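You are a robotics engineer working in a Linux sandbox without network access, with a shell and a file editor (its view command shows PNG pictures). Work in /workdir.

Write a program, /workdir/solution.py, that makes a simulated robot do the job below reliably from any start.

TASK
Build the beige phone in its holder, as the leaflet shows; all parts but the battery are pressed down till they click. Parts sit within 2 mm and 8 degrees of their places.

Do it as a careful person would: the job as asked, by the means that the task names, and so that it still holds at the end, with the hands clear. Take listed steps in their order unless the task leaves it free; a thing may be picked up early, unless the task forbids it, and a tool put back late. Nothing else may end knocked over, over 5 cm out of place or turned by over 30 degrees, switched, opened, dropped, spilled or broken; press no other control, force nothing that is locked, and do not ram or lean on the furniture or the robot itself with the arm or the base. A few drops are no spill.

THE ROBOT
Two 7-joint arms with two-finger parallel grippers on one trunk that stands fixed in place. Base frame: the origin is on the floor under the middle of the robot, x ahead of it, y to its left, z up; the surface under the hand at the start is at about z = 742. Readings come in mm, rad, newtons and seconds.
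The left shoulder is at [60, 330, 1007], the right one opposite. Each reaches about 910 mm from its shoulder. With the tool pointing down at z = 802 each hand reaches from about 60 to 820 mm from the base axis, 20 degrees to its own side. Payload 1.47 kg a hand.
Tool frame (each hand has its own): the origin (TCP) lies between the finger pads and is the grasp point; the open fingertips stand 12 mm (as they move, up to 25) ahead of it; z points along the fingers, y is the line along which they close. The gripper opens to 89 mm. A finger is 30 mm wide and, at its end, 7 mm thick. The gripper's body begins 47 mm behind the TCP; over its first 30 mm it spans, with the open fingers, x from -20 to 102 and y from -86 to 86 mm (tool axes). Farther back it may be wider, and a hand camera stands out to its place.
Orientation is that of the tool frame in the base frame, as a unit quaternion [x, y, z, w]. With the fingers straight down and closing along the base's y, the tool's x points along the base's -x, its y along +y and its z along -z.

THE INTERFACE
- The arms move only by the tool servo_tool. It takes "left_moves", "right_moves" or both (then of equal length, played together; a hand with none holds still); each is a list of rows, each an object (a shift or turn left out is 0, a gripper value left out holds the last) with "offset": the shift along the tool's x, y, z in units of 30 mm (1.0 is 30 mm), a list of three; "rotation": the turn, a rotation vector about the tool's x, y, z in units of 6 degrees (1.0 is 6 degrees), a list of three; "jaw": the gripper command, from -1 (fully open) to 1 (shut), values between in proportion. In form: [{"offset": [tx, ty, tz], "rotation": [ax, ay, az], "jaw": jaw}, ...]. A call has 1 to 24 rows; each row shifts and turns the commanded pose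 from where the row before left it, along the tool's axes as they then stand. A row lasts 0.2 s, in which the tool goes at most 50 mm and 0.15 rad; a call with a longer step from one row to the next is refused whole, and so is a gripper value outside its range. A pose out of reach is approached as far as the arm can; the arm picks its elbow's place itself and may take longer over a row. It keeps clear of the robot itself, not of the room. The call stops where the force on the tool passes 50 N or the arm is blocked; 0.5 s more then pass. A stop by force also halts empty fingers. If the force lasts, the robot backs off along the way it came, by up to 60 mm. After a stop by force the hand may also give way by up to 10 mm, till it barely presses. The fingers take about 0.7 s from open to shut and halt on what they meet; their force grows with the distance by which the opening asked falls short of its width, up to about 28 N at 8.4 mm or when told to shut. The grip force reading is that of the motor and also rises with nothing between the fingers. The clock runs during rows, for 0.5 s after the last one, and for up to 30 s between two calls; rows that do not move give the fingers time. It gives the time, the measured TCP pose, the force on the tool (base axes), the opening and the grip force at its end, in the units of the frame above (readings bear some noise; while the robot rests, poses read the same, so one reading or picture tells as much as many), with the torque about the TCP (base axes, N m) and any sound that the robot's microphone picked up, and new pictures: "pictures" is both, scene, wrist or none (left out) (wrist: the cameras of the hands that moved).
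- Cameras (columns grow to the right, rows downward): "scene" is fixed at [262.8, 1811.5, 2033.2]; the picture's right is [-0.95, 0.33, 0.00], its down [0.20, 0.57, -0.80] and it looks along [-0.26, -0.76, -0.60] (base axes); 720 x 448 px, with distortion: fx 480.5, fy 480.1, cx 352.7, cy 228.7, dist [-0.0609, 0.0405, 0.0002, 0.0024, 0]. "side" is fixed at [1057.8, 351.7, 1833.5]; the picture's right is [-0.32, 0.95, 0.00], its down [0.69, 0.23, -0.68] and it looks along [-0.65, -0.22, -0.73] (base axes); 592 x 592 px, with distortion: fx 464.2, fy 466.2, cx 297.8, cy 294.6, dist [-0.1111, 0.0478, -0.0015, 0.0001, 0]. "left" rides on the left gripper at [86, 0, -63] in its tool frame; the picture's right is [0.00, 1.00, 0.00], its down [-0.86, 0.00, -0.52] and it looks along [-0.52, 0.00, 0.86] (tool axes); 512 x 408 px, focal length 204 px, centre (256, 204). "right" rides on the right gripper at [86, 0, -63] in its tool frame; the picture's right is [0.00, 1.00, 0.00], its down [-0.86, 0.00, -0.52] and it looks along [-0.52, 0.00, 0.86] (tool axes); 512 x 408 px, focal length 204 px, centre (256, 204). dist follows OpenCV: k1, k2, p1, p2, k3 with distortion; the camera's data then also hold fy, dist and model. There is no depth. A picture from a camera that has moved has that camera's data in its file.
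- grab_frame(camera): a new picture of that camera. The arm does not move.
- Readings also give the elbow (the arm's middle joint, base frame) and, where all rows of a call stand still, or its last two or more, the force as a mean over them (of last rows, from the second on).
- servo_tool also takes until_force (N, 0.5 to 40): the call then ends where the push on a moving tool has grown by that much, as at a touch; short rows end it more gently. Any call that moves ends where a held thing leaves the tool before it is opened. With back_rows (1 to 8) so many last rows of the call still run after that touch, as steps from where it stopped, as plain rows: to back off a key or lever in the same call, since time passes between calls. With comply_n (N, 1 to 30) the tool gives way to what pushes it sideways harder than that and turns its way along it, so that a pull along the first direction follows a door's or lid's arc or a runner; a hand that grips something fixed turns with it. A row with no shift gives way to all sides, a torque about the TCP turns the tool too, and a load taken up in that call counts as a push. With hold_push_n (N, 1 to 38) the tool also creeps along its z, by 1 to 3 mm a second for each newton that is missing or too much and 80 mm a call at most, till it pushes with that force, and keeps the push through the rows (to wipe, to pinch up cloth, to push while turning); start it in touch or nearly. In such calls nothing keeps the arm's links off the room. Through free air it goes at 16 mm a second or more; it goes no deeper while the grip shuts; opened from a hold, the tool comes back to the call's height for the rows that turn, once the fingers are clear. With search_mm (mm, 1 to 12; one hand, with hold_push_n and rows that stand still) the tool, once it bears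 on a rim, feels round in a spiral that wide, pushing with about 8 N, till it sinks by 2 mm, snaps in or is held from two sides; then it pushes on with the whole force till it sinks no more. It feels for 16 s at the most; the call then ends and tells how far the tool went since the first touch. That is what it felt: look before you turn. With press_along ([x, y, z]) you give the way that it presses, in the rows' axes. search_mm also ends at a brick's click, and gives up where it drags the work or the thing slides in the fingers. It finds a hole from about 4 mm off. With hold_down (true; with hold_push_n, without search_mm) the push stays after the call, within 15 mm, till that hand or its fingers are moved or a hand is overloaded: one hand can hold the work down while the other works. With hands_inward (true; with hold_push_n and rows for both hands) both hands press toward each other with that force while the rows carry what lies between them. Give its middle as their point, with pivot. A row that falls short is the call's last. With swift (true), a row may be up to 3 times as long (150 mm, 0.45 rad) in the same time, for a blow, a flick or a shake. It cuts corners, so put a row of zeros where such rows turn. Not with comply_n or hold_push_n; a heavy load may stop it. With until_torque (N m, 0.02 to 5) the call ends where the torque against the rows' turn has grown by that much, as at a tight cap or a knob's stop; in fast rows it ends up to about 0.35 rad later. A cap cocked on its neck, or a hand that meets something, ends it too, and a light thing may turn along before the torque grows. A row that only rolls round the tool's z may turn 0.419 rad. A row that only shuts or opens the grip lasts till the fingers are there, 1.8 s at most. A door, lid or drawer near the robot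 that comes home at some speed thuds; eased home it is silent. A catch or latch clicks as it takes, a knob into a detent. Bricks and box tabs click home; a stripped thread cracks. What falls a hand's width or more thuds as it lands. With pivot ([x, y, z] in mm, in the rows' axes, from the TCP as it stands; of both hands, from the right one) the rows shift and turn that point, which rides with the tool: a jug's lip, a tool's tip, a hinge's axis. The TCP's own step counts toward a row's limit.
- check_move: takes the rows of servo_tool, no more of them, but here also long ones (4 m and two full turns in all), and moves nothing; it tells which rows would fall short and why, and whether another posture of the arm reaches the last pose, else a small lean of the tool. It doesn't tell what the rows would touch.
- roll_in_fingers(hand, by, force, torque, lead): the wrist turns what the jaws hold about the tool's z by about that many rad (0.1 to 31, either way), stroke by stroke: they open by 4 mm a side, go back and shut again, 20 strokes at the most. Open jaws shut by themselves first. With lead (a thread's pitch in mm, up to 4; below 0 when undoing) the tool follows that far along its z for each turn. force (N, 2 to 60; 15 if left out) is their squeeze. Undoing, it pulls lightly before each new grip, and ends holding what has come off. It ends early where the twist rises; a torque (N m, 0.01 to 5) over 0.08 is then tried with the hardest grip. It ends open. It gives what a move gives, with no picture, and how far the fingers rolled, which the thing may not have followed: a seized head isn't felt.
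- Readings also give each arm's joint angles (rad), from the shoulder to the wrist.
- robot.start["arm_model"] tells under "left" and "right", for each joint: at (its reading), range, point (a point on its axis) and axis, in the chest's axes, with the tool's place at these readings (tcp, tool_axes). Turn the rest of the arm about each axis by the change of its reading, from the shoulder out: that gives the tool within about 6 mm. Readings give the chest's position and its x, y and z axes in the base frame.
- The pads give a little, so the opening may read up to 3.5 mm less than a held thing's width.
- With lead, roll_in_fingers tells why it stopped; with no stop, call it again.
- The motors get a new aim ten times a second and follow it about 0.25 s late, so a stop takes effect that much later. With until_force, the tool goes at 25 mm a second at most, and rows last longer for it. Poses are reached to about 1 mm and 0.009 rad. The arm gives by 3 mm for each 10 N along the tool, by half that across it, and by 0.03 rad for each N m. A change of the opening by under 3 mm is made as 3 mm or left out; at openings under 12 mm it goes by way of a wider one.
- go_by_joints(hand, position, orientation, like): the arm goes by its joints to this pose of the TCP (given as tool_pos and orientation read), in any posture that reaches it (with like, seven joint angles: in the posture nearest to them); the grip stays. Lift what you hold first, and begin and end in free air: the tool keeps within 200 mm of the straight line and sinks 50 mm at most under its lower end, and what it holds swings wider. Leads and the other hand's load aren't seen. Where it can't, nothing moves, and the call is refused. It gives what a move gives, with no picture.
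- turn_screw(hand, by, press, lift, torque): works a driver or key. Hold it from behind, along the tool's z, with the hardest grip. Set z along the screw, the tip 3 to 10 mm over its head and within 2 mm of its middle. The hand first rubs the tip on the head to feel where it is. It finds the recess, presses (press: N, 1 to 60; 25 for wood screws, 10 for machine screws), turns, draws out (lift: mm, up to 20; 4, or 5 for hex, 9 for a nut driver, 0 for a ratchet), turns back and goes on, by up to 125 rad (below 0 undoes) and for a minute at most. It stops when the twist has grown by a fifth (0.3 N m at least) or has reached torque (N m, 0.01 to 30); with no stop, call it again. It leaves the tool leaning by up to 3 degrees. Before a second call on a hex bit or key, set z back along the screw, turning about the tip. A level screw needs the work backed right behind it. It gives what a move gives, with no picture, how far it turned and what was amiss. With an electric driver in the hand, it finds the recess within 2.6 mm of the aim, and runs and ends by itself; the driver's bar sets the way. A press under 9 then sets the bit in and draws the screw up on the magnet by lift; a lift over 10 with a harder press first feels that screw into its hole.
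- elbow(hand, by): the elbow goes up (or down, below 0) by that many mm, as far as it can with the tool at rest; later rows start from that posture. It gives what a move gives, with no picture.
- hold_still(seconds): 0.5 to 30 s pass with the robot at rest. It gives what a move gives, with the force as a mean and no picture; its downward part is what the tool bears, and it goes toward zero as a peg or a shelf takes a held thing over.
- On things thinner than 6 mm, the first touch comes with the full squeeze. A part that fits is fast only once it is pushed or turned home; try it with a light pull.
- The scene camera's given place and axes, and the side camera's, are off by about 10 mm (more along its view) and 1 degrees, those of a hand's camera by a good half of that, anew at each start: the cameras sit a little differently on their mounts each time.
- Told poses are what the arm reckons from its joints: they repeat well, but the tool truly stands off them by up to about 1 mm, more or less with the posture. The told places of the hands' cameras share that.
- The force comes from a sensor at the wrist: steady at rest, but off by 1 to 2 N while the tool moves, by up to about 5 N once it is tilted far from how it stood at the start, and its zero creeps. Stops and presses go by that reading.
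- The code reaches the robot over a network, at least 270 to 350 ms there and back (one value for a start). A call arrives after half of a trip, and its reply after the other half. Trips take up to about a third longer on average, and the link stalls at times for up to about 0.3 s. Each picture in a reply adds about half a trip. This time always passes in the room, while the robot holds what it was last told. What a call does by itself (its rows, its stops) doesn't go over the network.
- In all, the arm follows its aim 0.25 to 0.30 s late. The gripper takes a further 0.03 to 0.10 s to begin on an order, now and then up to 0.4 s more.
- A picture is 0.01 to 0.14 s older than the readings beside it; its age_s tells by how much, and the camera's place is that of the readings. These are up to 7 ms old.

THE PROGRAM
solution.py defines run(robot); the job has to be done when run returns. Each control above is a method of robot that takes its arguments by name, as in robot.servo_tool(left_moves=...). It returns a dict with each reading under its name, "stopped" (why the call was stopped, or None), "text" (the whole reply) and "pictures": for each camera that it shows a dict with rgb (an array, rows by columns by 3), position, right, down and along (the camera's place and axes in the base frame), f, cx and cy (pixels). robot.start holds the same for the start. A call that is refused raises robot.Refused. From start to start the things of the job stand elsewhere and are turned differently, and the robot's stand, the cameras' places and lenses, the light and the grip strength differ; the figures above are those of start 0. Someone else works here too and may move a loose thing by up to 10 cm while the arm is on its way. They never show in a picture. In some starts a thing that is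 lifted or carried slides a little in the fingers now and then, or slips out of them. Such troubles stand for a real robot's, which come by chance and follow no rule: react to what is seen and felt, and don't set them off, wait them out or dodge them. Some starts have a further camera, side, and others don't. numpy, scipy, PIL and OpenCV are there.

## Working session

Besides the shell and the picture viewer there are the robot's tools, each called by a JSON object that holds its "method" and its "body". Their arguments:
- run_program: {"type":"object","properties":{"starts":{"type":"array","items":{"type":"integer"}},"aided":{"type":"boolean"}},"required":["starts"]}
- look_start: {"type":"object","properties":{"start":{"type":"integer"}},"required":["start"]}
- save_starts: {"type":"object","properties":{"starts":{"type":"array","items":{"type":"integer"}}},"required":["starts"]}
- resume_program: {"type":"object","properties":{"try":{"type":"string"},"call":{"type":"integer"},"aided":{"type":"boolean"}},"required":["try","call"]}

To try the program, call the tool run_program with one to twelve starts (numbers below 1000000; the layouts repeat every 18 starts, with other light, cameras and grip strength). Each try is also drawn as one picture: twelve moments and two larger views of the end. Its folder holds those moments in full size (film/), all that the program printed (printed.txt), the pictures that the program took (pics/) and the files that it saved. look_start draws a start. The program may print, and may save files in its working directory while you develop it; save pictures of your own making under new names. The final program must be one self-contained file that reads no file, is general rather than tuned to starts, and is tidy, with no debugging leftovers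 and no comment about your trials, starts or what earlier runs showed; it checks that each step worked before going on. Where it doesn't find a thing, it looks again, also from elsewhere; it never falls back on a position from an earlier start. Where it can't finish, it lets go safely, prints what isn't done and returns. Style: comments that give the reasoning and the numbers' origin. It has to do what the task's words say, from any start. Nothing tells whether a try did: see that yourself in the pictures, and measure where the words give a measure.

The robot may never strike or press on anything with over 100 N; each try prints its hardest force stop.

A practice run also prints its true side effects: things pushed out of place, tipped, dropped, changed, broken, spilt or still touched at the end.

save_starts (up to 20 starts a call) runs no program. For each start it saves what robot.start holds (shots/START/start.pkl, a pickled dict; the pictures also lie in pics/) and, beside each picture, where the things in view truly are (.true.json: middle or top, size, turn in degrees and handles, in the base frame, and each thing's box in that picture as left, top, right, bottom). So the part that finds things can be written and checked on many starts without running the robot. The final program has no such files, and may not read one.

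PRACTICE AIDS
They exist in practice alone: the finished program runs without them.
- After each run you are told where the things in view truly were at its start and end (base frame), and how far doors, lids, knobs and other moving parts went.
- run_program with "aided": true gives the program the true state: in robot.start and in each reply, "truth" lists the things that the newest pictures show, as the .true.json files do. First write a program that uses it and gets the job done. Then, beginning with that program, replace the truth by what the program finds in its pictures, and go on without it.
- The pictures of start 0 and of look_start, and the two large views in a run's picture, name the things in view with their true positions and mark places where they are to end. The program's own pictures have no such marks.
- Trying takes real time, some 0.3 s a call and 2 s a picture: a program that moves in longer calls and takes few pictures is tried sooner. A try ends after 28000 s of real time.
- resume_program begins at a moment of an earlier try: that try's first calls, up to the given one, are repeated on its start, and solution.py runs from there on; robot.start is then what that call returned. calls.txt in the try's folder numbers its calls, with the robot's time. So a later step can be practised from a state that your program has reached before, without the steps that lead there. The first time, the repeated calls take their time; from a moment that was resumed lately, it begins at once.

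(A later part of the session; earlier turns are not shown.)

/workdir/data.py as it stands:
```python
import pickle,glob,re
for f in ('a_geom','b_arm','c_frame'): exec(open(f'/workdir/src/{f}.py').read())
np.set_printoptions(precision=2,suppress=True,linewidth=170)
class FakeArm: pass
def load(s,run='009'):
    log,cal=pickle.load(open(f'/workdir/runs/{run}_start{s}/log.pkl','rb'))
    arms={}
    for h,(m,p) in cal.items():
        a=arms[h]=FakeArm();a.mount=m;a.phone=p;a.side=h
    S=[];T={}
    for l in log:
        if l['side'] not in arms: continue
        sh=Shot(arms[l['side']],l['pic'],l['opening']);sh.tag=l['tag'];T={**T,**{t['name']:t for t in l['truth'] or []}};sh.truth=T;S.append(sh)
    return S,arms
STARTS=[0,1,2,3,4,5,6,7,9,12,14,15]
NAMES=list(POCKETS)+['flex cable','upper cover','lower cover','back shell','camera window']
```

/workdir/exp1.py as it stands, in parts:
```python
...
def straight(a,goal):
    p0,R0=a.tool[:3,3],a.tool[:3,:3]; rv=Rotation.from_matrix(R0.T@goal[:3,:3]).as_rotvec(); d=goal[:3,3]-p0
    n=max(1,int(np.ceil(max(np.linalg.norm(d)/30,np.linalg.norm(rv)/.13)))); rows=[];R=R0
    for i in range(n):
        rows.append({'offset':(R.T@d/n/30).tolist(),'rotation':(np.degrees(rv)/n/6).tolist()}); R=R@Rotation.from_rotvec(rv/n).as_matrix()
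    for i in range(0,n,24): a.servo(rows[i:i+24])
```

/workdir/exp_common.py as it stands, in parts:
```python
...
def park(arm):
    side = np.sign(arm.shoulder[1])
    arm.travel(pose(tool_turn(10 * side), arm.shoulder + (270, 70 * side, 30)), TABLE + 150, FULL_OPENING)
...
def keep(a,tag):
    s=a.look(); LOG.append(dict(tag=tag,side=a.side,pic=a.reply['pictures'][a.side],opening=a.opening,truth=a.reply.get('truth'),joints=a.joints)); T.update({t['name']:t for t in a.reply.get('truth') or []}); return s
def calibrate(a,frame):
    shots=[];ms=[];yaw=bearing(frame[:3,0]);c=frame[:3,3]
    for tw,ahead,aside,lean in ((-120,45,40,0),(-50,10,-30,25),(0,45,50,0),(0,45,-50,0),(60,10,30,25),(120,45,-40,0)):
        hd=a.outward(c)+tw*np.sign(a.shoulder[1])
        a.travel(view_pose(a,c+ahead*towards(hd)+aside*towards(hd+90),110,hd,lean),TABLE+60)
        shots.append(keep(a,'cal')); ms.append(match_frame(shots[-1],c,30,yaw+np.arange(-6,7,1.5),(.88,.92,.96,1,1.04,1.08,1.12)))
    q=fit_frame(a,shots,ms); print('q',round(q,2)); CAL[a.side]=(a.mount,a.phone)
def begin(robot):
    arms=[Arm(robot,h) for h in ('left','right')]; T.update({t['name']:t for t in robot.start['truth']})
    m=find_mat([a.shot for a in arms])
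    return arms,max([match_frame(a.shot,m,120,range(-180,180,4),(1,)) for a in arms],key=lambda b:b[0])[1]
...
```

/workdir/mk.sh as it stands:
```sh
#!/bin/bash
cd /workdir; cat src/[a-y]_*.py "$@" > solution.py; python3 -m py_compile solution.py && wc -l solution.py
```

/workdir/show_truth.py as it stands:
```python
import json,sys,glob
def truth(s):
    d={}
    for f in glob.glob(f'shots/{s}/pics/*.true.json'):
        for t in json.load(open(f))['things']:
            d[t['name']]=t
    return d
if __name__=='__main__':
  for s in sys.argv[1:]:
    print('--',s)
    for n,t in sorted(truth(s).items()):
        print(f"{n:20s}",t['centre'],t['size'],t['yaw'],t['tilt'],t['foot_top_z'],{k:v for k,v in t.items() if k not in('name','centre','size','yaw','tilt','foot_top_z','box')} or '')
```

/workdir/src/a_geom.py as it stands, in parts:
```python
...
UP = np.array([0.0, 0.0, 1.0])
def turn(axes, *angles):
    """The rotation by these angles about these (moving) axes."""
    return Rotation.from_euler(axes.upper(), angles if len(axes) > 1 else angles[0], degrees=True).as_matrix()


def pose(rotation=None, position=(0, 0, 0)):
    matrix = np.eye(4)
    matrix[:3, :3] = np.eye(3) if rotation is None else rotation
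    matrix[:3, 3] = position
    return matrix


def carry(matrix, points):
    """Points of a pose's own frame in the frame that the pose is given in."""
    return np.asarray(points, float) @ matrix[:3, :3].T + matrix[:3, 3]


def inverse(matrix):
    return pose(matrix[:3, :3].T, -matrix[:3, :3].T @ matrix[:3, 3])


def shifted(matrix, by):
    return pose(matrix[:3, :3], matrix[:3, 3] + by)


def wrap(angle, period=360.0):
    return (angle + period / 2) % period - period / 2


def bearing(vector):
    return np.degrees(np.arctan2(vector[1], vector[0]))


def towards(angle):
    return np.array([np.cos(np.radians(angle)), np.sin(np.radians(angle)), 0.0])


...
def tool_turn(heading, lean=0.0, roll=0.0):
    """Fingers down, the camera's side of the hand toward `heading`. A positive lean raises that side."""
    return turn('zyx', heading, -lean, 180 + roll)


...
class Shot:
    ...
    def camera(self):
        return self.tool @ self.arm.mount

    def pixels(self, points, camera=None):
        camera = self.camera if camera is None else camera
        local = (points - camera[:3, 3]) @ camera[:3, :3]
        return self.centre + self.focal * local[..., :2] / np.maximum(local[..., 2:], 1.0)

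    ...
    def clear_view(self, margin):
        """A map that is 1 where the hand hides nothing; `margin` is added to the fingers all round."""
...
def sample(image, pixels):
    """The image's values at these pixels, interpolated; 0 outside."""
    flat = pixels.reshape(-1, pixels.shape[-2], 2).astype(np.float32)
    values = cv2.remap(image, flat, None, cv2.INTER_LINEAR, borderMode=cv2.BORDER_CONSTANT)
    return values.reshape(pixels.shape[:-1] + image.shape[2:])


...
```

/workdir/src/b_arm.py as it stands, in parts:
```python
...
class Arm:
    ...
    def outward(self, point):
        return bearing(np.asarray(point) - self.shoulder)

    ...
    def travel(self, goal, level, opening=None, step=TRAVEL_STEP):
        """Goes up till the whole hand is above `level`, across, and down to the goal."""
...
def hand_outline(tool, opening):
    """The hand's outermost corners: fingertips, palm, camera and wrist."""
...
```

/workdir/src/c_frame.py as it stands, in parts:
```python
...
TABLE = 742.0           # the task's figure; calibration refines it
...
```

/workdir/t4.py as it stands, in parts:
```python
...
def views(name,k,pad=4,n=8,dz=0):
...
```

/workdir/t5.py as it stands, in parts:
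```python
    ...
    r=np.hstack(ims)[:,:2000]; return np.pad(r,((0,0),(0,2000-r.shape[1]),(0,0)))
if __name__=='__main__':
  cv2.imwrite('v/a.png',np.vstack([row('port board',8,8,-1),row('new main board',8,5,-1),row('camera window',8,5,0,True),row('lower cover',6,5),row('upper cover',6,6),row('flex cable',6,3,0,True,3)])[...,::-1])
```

View /workdir/v/a.png

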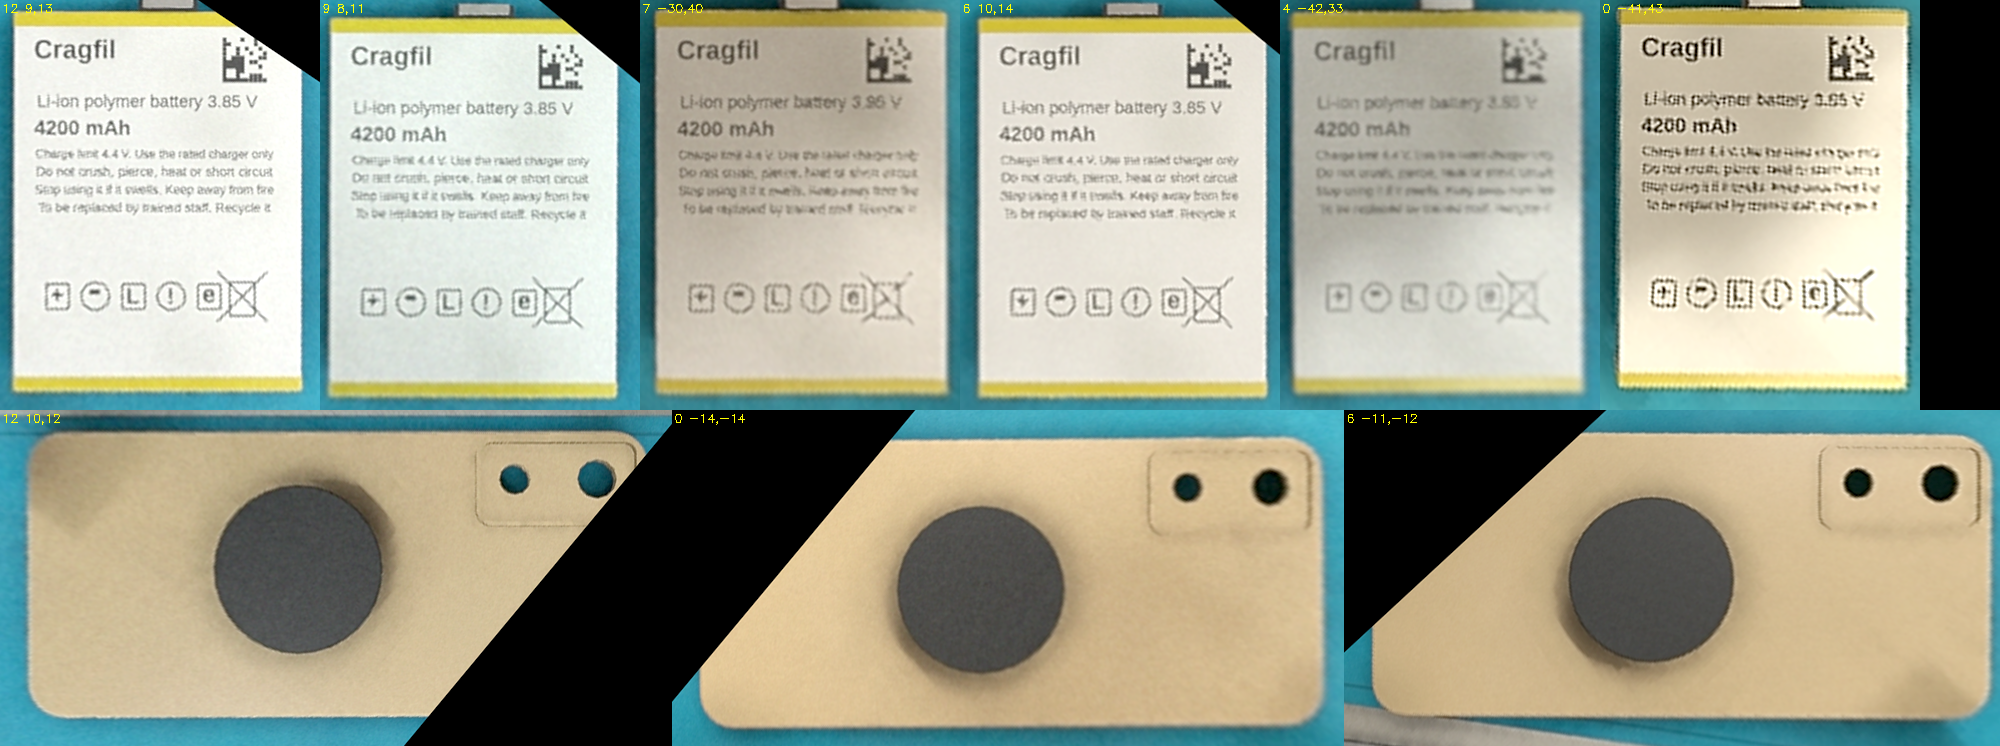

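```bash
cd /workdir && cat > t7.py <<'E'
from data import *
import sys
def mosaic(s,k=1.6,z=-21):
    S,arms=load(s); x,y=np.meshgrid(np.arange(-300,300,1/k),np.arange(175,-245,-1/k)); acc=0;w=1e-12
    for sh in S:
        P=carry(sh.arm.phone,np.stack([x,y,0*x+z],-1)); px=sh.pixels(P).astype(np.float32)
        c=sample(sh.clear_view(6),px).astype(np.float32); d=np.linalg.norm(P-sh.camera[:3,3],axis=-1)
        ww=c*(110/d)**30*((sh.camera[2,3]-745)/d)**10
        acc=acc+cv2.remap(sh.rgb,px,None,cv2.INTER_LINEAR)*ww[...,None]; w=w+ww
    im=np.clip(acc/w[...,None]*1.15,0,255).astype(np.uint8); cv2.putText(im,str(s),(5,25),0,1,(255,0,0),2); return im
if __name__=='__main__':
  m=[mosaic(int(s)) for s in sys.argv[1:]]
  cv2.imwrite('v/a.png',np.vstack([np.hstack(m[i:i+2]) for i in range(0,len(m),2)])[...,::-1])
E
python3 t7.py 3 6 7 9
```

```text
(no output)
```

View /workdir/v/a.png

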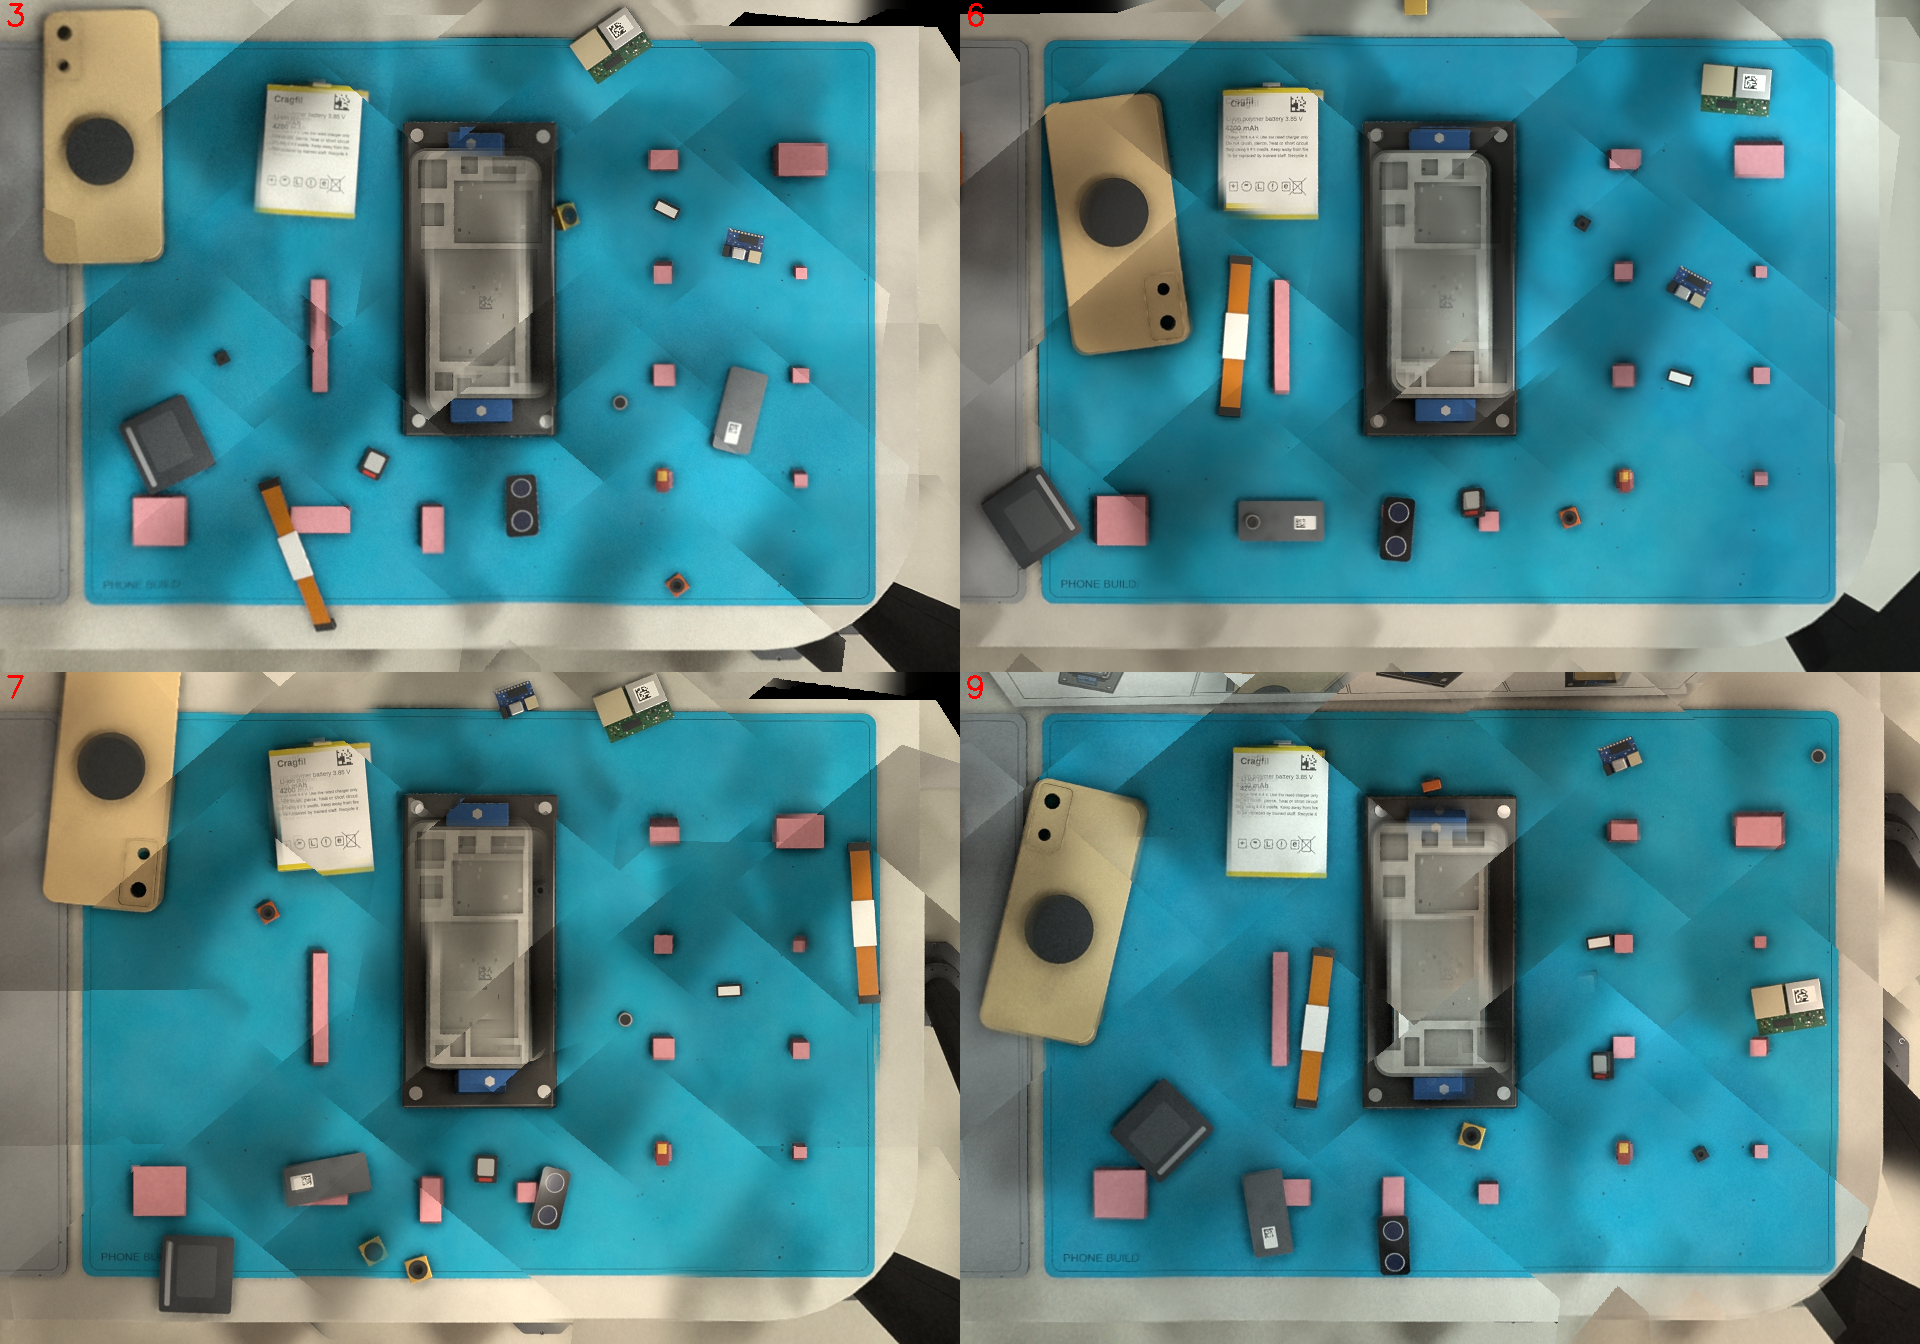

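```bash
cd /workdir
sed -n '/^def straight/,$p' exp1.py >> exp_common.py
cat > exp4.py <<'E'
def run2(robot):
    arms,frame=begin(robot); L,a=arms
    park(L); calibrate(a,frame); frame=a.phone
    a.travel(pose(tool_turn(a.outward((400,-100,0))+150),(400,-100,900)),TABLE+80,88)
    for name in ('port board','new main board','earpiece','wide camera','headphone socket','vibration motor','front camera','main camera','speaker box','camera window','lower cover','flex cable','new battery','back shell','upper cover'):
        if name not in T: continue
        t=T[name]; p=np.array([*t['centre'][:2],TABLE]); 
        for h,d in ((0,55),(65,55),(65,110))[:3 if max(t['size'])>40 else 2]:
            R=turn('z',h)@turn('y',-45)@tool_turn(180)
            cam=p-(d+min(t['size'][:2])/2)*towards(h)+UP*46
            goal=pose(R,cam-R@[86,0,-63]); low=hand_outline(goal,88)[:,2].min(); 
            q=carry(inverse(frame),hand_outline(goal,88)); near=(abs(q[:,0])<70)&(abs(q[:,1])<120)
            goal=shifted(goal,UP*max(0,TABLE+12-low,(6-q[near,2]).max(initial=0)))
            straight(a,shifted(a.tool,UP*(840-a.tool[2,3]))); straight(a,shifted(goal,UP*(840-goal[2,3]))); straight(a,goal); keep(a,name); print(name,a.tool[:3,3]-goal[:3,3],a.reply['stopped'])
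E
./mk.sh exp_common.py exp4.py
```

```text
488 solution.py
```

{"method": "run_program", "body": {"starts": [13,16], "aided": true}}

```text
start 13: the program ran to its end; ended at 266 s after 160 calls; force stops 0; side effects: none; picture: runs/016_start13/film.png
truly, at the start (base frame, mm): new battery middle [661.0, -3.0, 752.0], turned -135.0 degrees; new main board middle [461.0, -269.0, 744.0], turned -124.0 degrees; port board middle [572.0, -158.0, 744.0], turned -151.0 degrees; earpiece middle [443.0, -48.0, 745.0], turned -169.0 degrees; front camera middle [372.0, 19.0, 745.0], turned 67.0 degrees; main camera middle [402.0, -15.0, 746.0], turned -119.0 degrees; wide camera middle [531.0, -124.0, 745.0], turned 2.0 degrees; headphone socket middle [357.0, -11.0, 752.0], turned -135.0 degrees; vibration motor middle [477.0, -83.0, 744.0], turned 37.0 degrees; speaker box middle [383.0, 120.0, 745.0], turned -107.0 degrees; flex cable middle [564.0, 58.0, 745.0], turned -138.0 degrees; upper cover middle [593.0, 257.0, 746.0], turned -68.0 degrees; lower cover middle [648.0, -109.0, 742.0], turned 24.0 degrees; back shell middle [736.0, 108.0, 751.0], turned -123.0 degrees; camera window middle [439.0, 110.0, 751.0], turned -121.0 degrees; leaflet middle [754.0, -228.0, 873.0], turned -136.0 degrees
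truly, at the end (base frame, mm): new battery middle [661.0, -3.0, 752.0], turned -135.0 degrees; new main board middle [461.0, -269.0, 744.0], turned -124.0 degrees; port board middle [572.0, -158.0, 744.0], turned -151.0 degrees; earpiece middle [443.0, -48.0, 745.0], turned -169.0 degrees; front camera middle [372.0, 19.0, 745.0], turned 67.0 degrees; main camera middle [335.0, -62.0, 746.0], turned -103.0 degrees; wide camera middle [531.0, -124.0, 745.0], turned 2.0 degrees; headphone socket middle [357.0, -11.0, 752.0], turned -135.0 degrees; speaker box middle [383.0, 120.0, 745.0], turned -107.0 degrees; flex cable middle [564.0, 58.0, 745.0], turned -138.0 degrees; upper cover middle [593.0, 257.0, 746.0], turned -68.0 degrees; lower cover middle [648.0, -109.0, 742.0], turned 24.0 degrees; back shell middle [736.0, 108.0, 751.0], turned -123.0 degrees; camera window middle [439.0, 110.0, 751.0], turned -121.0 degrees; charger board middle [689.0, 315.0, 757.0], turned -135.0 degrees; contact frame middle [753.0, 251.0, 748.0], turned -135.0 degrees

start 16: the program ran to its end; ended at 279 s after 161 calls; force stops 0; side effects: none; picture: runs/016_start16/film.png
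truly, at the start (base frame, mm): new battery middle [738.0, -73.0, 752.0], turned -138.0 degrees; new main board middle [446.0, -223.0, 748.0], turned -123.0 degrees; port board middle [606.0, -228.0, 744.0], turned -116.0 degrees; earpiece middle [521.0, -130.0, 745.0], turned -139.0 degrees; front camera middle [451.0, -15.0, 745.0], turned -11.0 degrees; main camera middle [516.0, -326.0, 746.0], turned -96.0 degrees; wide camera middle [612.0, -274.0, 745.0], turned -121.0 degrees; headphone socket middle [428.0, -81.0, 752.0], turned -135.0 degrees; vibration motor middle [431.0, -119.0, 744.0], turned -101.0 degrees; speaker box middle [470.0, -106.0, 745.0], turned -125.0 degrees; flex cable middle [669.0, 49.0, 745.0], turned -137.0 degrees; upper cover middle [577.0, 124.0, 746.0], turned -38.0 degrees; lower cover middle [505.0, -79.0, 747.0], turned -59.0 degrees; back shell middle [798.0, 45.0, 751.0], turned -145.0 degrees; camera window middle [507.0, 31.0, 749.0], turned -118.0 degrees; leaflet middle [798.0, -317.0, 873.0], turned -137.0 degrees
truly, at the end (base frame, mm): new battery middle [738.0, -73.0, 752.0], turned -138.0 degrees; new main board middle [446.0, -223.0, 748.0], turned -123.0 degrees; port board middle [606.0, -228.0, 744.0], turned -116.0 degrees; earpiece middle [521.0, -130.0, 745.0], turned -139.0 degrees; front camera middle [451.0, -15.0, 745.0], turned -11.0 degrees; main camera middle [516.0, -326.0, 746.0], turned -96.0 degrees; wide camera middle [612.0, -274.0, 745.0], turned -121.0 degrees; headphone socket middle [428.0, -81.0, 752.0], turned -135.0 degrees; vibration motor middle [431.0, -119.0, 744.0], turned -101.0 degrees; speaker box middle [470.0, -106.0, 745.0], turned -125.0 degrees; flex cable middle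 [669.0, 49.0, 745.0], turned -137.0 degrees; upper cover middle [577.0, 124.0, 746.0], turned -38.0 degrees; lower cover middle [505.0, -79.0, 747.0], turned -59.0 degrees; back shell middle [798.0, 45.0, 751.0], turned -145.0 degrees; camera window middle [456.0, 36.0, 744.0], turned -134.0 degrees; charger board middle [760.0, 244.0, 757.0], turned -135.0 degrees
```

```bash
cd /workdir && cat > t8.py <<'E'
from data import *
import sys
S,arms=load(sys.argv[1],'016'); big=[];small=[]
for sh in S:
    if sh.tag=='cal': continue
    t=sh.truth[sh.tag]; c=np.array(t['centre']); r=np.linalg.norm(t['size'])/2+2
    # virtual camera aimed at the part
    C=sh.camera[:3,3]; z=(c-C)/np.linalg.norm(c-C); x=np.cross(z,UP); x/=np.linalg.norm(x); y=np.cross(z,x)
    W,H=(480,260) if r>22 else (240,220)
    u,v=np.meshgrid((np.arange(W)-W/2)*2*r/W,(np.arange(H)-H/2)*2*r/W)
    im=cv2.remap(sh.rgb,sh.pixels(c+u[...,None]*x+v[...,None]*y).astype(np.float32),None,cv2.INTER_CUBIC)
    im=np.clip(255*(im/255.)**.65*1.1,0,255).astype(np.uint8); cv2.putText(im,f'{sh.tag} el{-np.degrees(np.arcsin(z[2])):.0f}',(2,12),0,.45,(255,255,0)); (big if r>22 else small).append(im)
def tile(ims,n):
    while len(ims)%n: ims.append(ims[0]*0)
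    return np.vstack([np.hstack(ims[i:i+n]) for i in range(0,len(ims),n)])
cv2.imwrite('v/a.png',np.vstack([tile(small,8),tile(big,4)])[...,::-1])
E
python3 t8.py 13; grep -v None runs/016_start1[36]/out.txt
```

```text
runs/016_start13/out.txt:cal right [  -0.86   -4.22    5.37   -0.39   -0.36   -0.34  525.6   -18.3   766.99 -135.03] 0.10008076267006238
runs/016_start13/out.txt:q 0.99
runs/016_start16/out.txt:cal right [  -1.01   -2.73    0.72   -0.05   -0.07    0.51  595.28  -87.93  766.32 -134.99] 0.10097654604588158
runs/016_start16/out.txt:q 0.98
```

View /workdir/v/a.png

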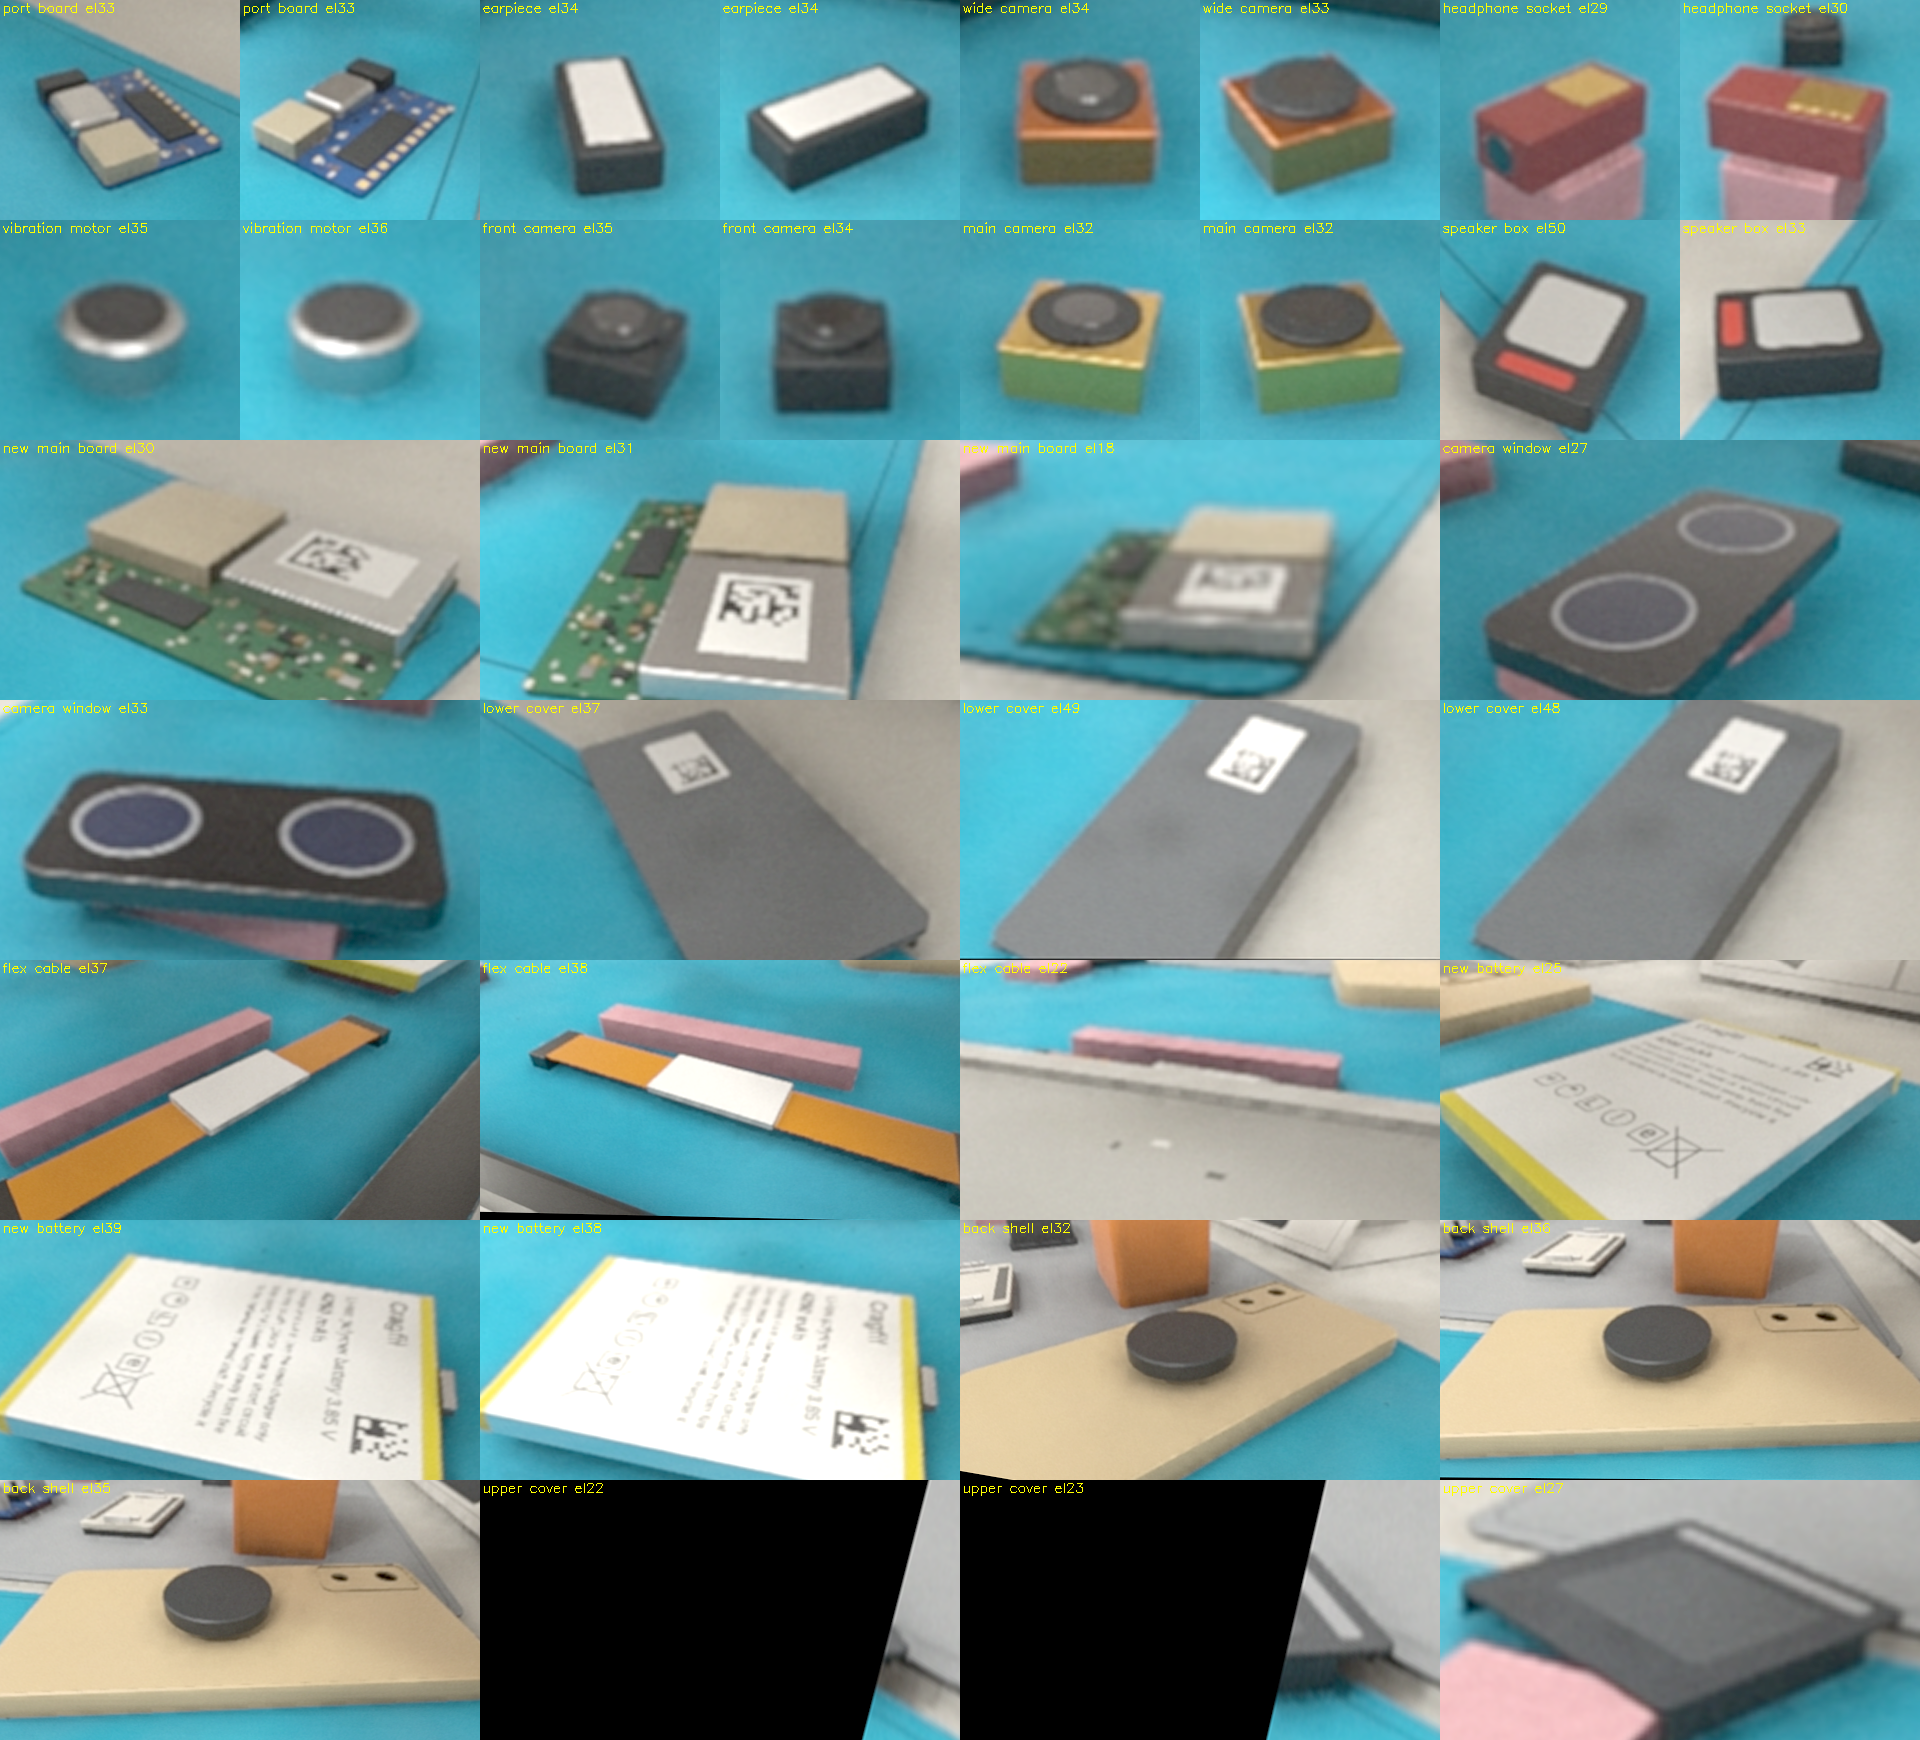

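```bash
cd /workdir && sed -i "s/    if sh.tag=='cal': continue/    if not re.search('cover|flex|shell',sh.tag): continue/; s/np.vstack(\[tile(small,8),tile(big,4)\])/tile(big,3)/; s/(480,260)/(600,260)/" t8.py && python3 t8.py 16; python3 - <<'E'
import os; os.chdir('/workdir')
import sys; sys.path.insert(0,'.')
from data import *
from show_truth import truth
# layout geometry in phone coordinates, from the socket on its pad
for s in range(18):
    T=truth(s); so=T['headphone socket']; yaw=-135 if abs(wrap(so['yaw']+135))<20 else -90
    c=np.array(so['centre'])-turn('z',yaw)@[114.5,-125,0]; c[2]=742; F=pose(turn('z',yaw),c)
    o=[(n,np.round(carry(inverse(F),T[n]['centre'])[:2]).tolist(),round(wrap(T[n]['yaw']-yaw))) for n in ('leaflet','case sleeve') if n in T]
    print(s,so['yaw'],c[:2].round(),o,[round(np.linalg.norm(carry(F,(x,70,0))[:2]-(60,y))) for x,y in((-24,330),(15,330),(-24,-330),(15,-330))])
E
```

```text
0 -135.0 [526. -18.] [] [655, 650, 601, 564]
1 -135.0 [667. 124.] [] [715, 699, 795, 757]
2 -135.0 [632. -53.] [('leaflet', [-58.0, 277.0], 0)] [762, 755, 684, 648]
3 -135.0 [632.  89.] [] [695, 682, 746, 709]
4 -135.0 [526. -18.] [('leaflet', [19.0, 327.0], 5)] [655, 650, 601, 564]
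5 -135.0 [667.  53.] [] [742, 729, 759, 722]
6 -135.0 [561.  18.] [('leaflet', [22.0, 294.0], -5)] [664, 656, 649, 612]
7 -135.0 [632.  89.] [] [695, 682, 746, 709]
8 -135.0 [703. -53.] [('leaflet', [35.0, 284.0], -10)] [823, 814, 751, 716]
9 -135.0 [597.  53.] [('leaflet', [-57.0, 253.0], 1)] [679, 668, 698, 660]
10 -90.0 [585.  10.] [] [665, 683, 697, 678]
11 -135.0 [597. -18.] [] [714, 706, 665, 629]
12 -90.0 [585.  10.] [] [665, 683, 697, 678]
13 -135.0 [526. -18.] [('leaflet', [-13.0, 309.0], -1)] [655, 650, 601, 564]
14 -147.0 [609. -96.] [] [768, 763, 648, 613]
15 -135.0 [667.  53.] [] [742, 729, 759, 722]
16 -135.0 [597. -88.] [('leaflet', [20.0, 304.0], -2)] [754, 749, 639, 604]
17 -135.0 [597.  53.] [] [679, 668, 698, 660]
```

View /workdir/v/a.png

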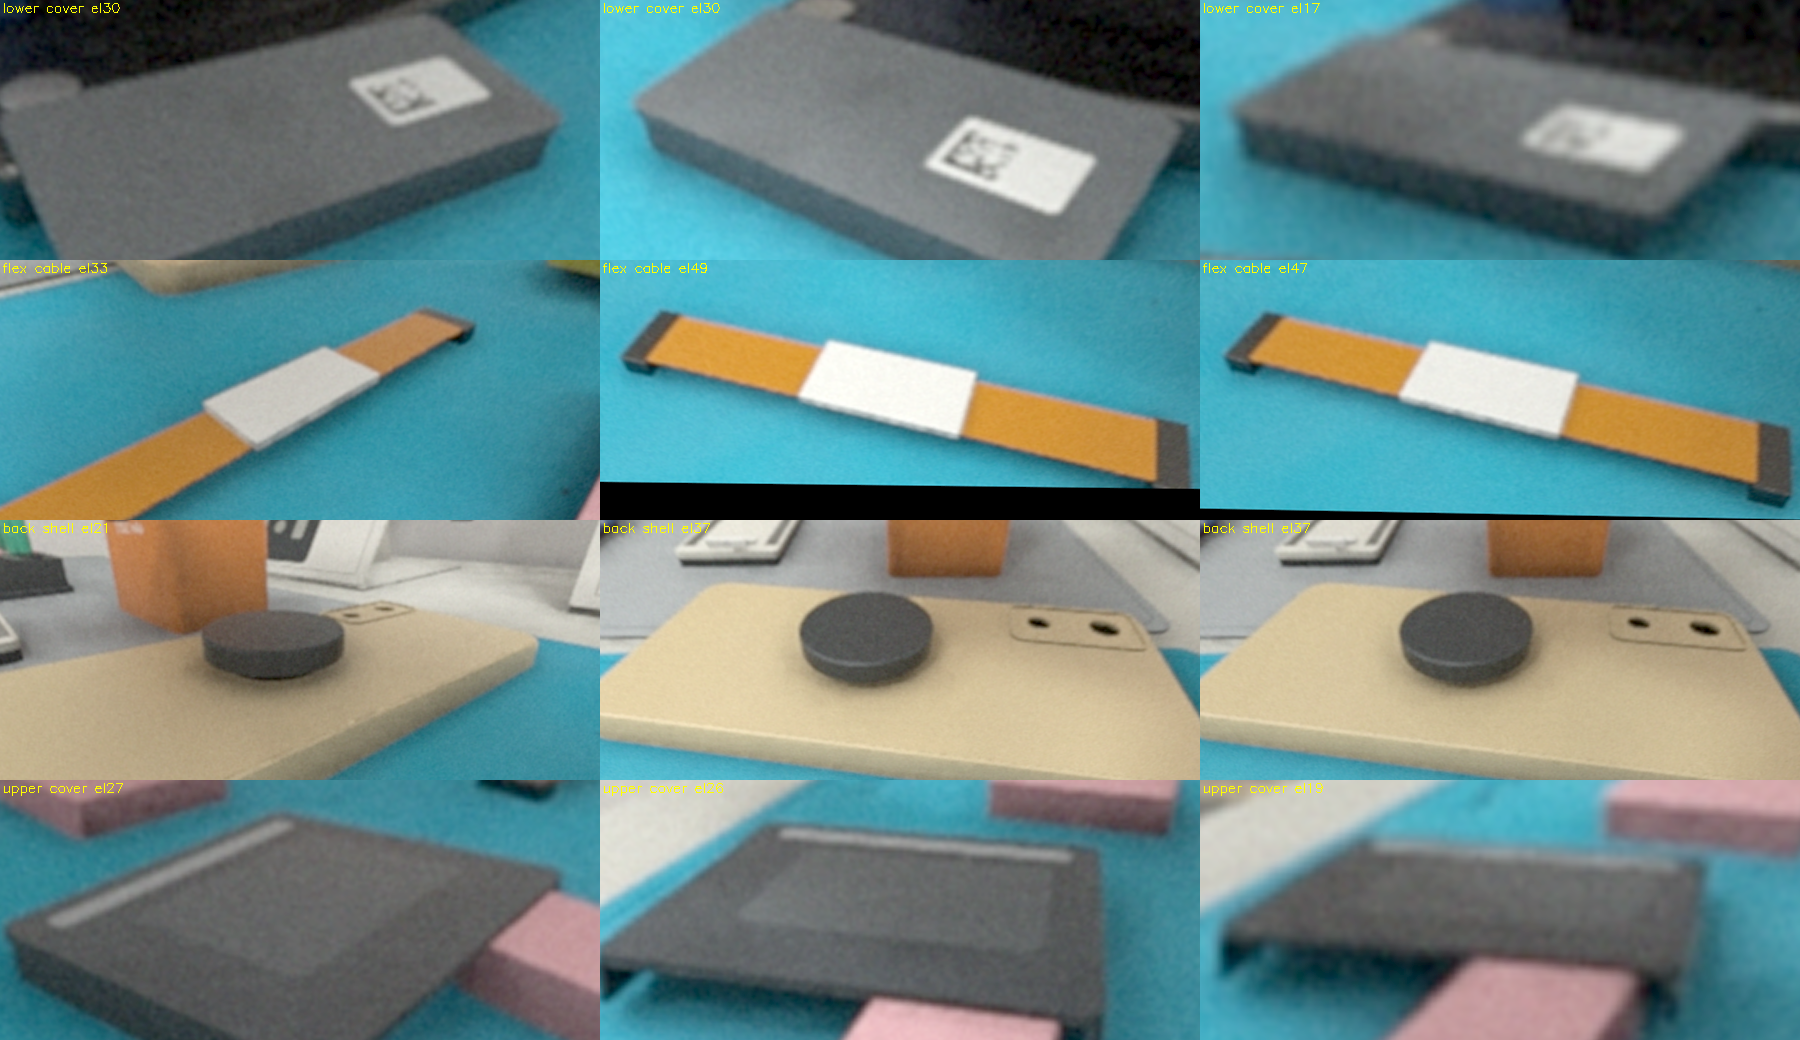

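```bash
cd /workdir
mkdir -p old && cp src/*.py old/ && sed -i 's#/workdir/src/#/workdir/old/#' data.py
python3 - <<'E'
import os; os.chdir('/workdir')
import sys; sys.path.insert(0,'.')
from data import *
for s in STARTS:
    S,arms=load(s); T=S[-1].truth; F=inverse(arms['left'].phone)
    print(s,[(n[:6],np.round(carry(F,T[n]['centre'])[:2]).astype(int).tolist(),T[n]['size'] if s==0 else '',round(wrap(T[n]['yaw']-bearing(arms['left'].phone[:3,0])))) for n in T if n not in NAMES and 'dust' not in n])
# pads: pink at top level, averaged over all layouts
x,y=np.meshgrid(np.arange(-260,250,.5),np.arange(140,-215,-.5)); acc=0*x; w=0*x
for s in STARTS:
    for sh in load(s)[0]:
        P=carry(sh.arm.phone,np.stack([x,y,0*x-18],-1)); px=sh.pixels(P)
        d=np.linalg.norm(P-sh.camera[:3,3],axis=-1); ww=sample(sh.clear_view(6),px)*((sh.camera[2,3]-749)/d)**40
        im=sample(sh.rgb,px).astype(float); acc+=ww*((im[...,0]>im[...,1]*1.15)&(im[...,2]>im[...,1]*.85)&(im[...,0]>90)); w+=ww
m=acc/(w+1e-9); n,lab,st,_=cv2.connectedComponentsWithStats((m>.5*cv2.dilate(m,np.ones((25,25)))).astype(np.uint8)*(m>.15))
for l,t,ww,h,a in st[1:]:
    if a>100: print((-260+(l+ww/2-.5)/2,140-(t+h/2-.5)/2,ww/2,h/2),round(m[t+h//2,l+ww//2],2))
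E
```

```text
0 [('leafle', [-25, 304], [420.0, 193.0, 265.0], 13), ('case s', [-339, 71], [74.0, 52.0, 87.0], 0), ('contac', [-349, -29], [69.0, 47.0, 12.0], 0), ('charge', [-349, -120], [56.0, 30.0, 16.0], 0)]
1 [('leafle', [12, 310], '', -3), ('case s', [-341, 69], '', 1), ('contac', [-350, -30], '', 0), ('charge', [-350, -120], '', 0), ('cell c', [-480, 15], '', 0)]
2 [('leafle', [-57, 277], '', 0), ('case s', [-335, 85], '', 19), ('contac', [-350, -29], '', 0), ('charge', [-350, -119], '', 0), ('cell c', [-480, 16], '', 0)]
3 [('leafle', [-16, 296], '', 1), ('case s', [-382, 82], '', 4), ('contac', [-351, -31], '', 0), ('charge', [-350, -121], '', 0), ('cell c', [-481, 14], '', 0)]
4 [('leafle', [20, 328], '', 5), ('contac', [-350, -30], '', 0), ('charge', [-350, -120], '', 0), ('case s', [-340, 71], '', 0)]
5 [('leafle', [-53, 277], '', -2), ('case s', [-339, 70], '', 0), ('contac', [-349, -30], '', 0), ('charge', [-350, -120], '', 0), ('cell c', [-479, 15], '', 0)]
6 [('leafle', [23, 295], '', -5), ('case s', [-340, 70], '', 0), ('contac', [-350, -30], '', 0), ('charge', [-350, -119], '', 0)]
7 [('leafle', [-48, 311], '', 0), ('case s', [-371, 102], '', 16), ('contac', [-350, -29], '', 0), ('charge', [-350, -120], '', 0), ('cell c', [-480, 16], '', 0)]
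9 [('leafle', [-57, 255], '', 1), ('case s', [-339, 70], '', 0), ('contac', [-350, -29], '', 0), ('charge', [-349, -120], '', 0)]
12 [('leafle', [7, 278], '', -5), ('charge', [-350, -120], '', 0), ('case s', [-340, 70], '', 0), ('contac', [-350, -30], '', 0)]
14 [('leafle', [-56, 292], '', -4), ('case s', [-376, 100], '', 5), ('contac', [-351, -30], '', 0), ('charge', [-351, -119], '', 0), ('cell c', [-481, 16], '', 0)]
15 [('leafle', [-40, 307], '', 5), ('case s', [-341, 70], '', 0), ('contac', [-351, -30], '', 0), ('charge', [-351, -120], '', 0), ('cell c', [-481, 15], '', 0)]
(np.float64(199.25), np.float64(75.75), np.float64(30.0), np.float64(21.0)) 1.0
(np.float64(114.25), np.float64(75.5), np.float64(18.0), np.float64(12.5)) 0.86
(np.float64(114.5), np.float64(5.5), np.float64(11.5), np.float64(11.5)) 1.0
(np.float64(199.5), np.float64(6.25), np.float64(7.5), np.float64(7.0)) 0.74
(np.float64(-100.25), np.float64(-34.5), np.float64(10.0), np.float64(70.5)) 0.86
(np.float64(114.5), np.float64(-59.25), np.float64(13.5), np.float64(13.0)) 0.89
(np.float64(199.25), np.float64(-59.25), np.float64(10.0), np.float64(10.0)) 0.71
(np.float64(115.5), np.float64(-124.75), np.float64(8.5), np.float64(14.0)) 0.05
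(np.float64(199.75), np.float64(-124.25), np.float64(8.0), np.float64(8.0)) 0.92
(np.float64(-200.25), np.float64(-149.75), np.float64(32.0), np.float64(30.0)) 1.0
(np.float64(-30.25), np.float64(-154.25), np.float64(13.0), np.float64(28.0)) 0.56
(np.float64(-100.5), np.float64(-149.75), np.float64(36.5), np.float64(16.0)) 0.62
(np.float64(29.25), np.float64(-149.5), np.float64(12.0), np.float64(12.5)) 0.89
(np.float64(94.0), np.float64(-175.0), np.float64(9.5), np.float64(3.5)) 0.39
(np.float64(34.5), np.float64(-196.75), np.float64(8.5), np.float64(6.0)) 0.17
(np.float64(-4.75), np.float64(-205.25), np.float64(9.0), np.float64(5.0)) 0.28
```

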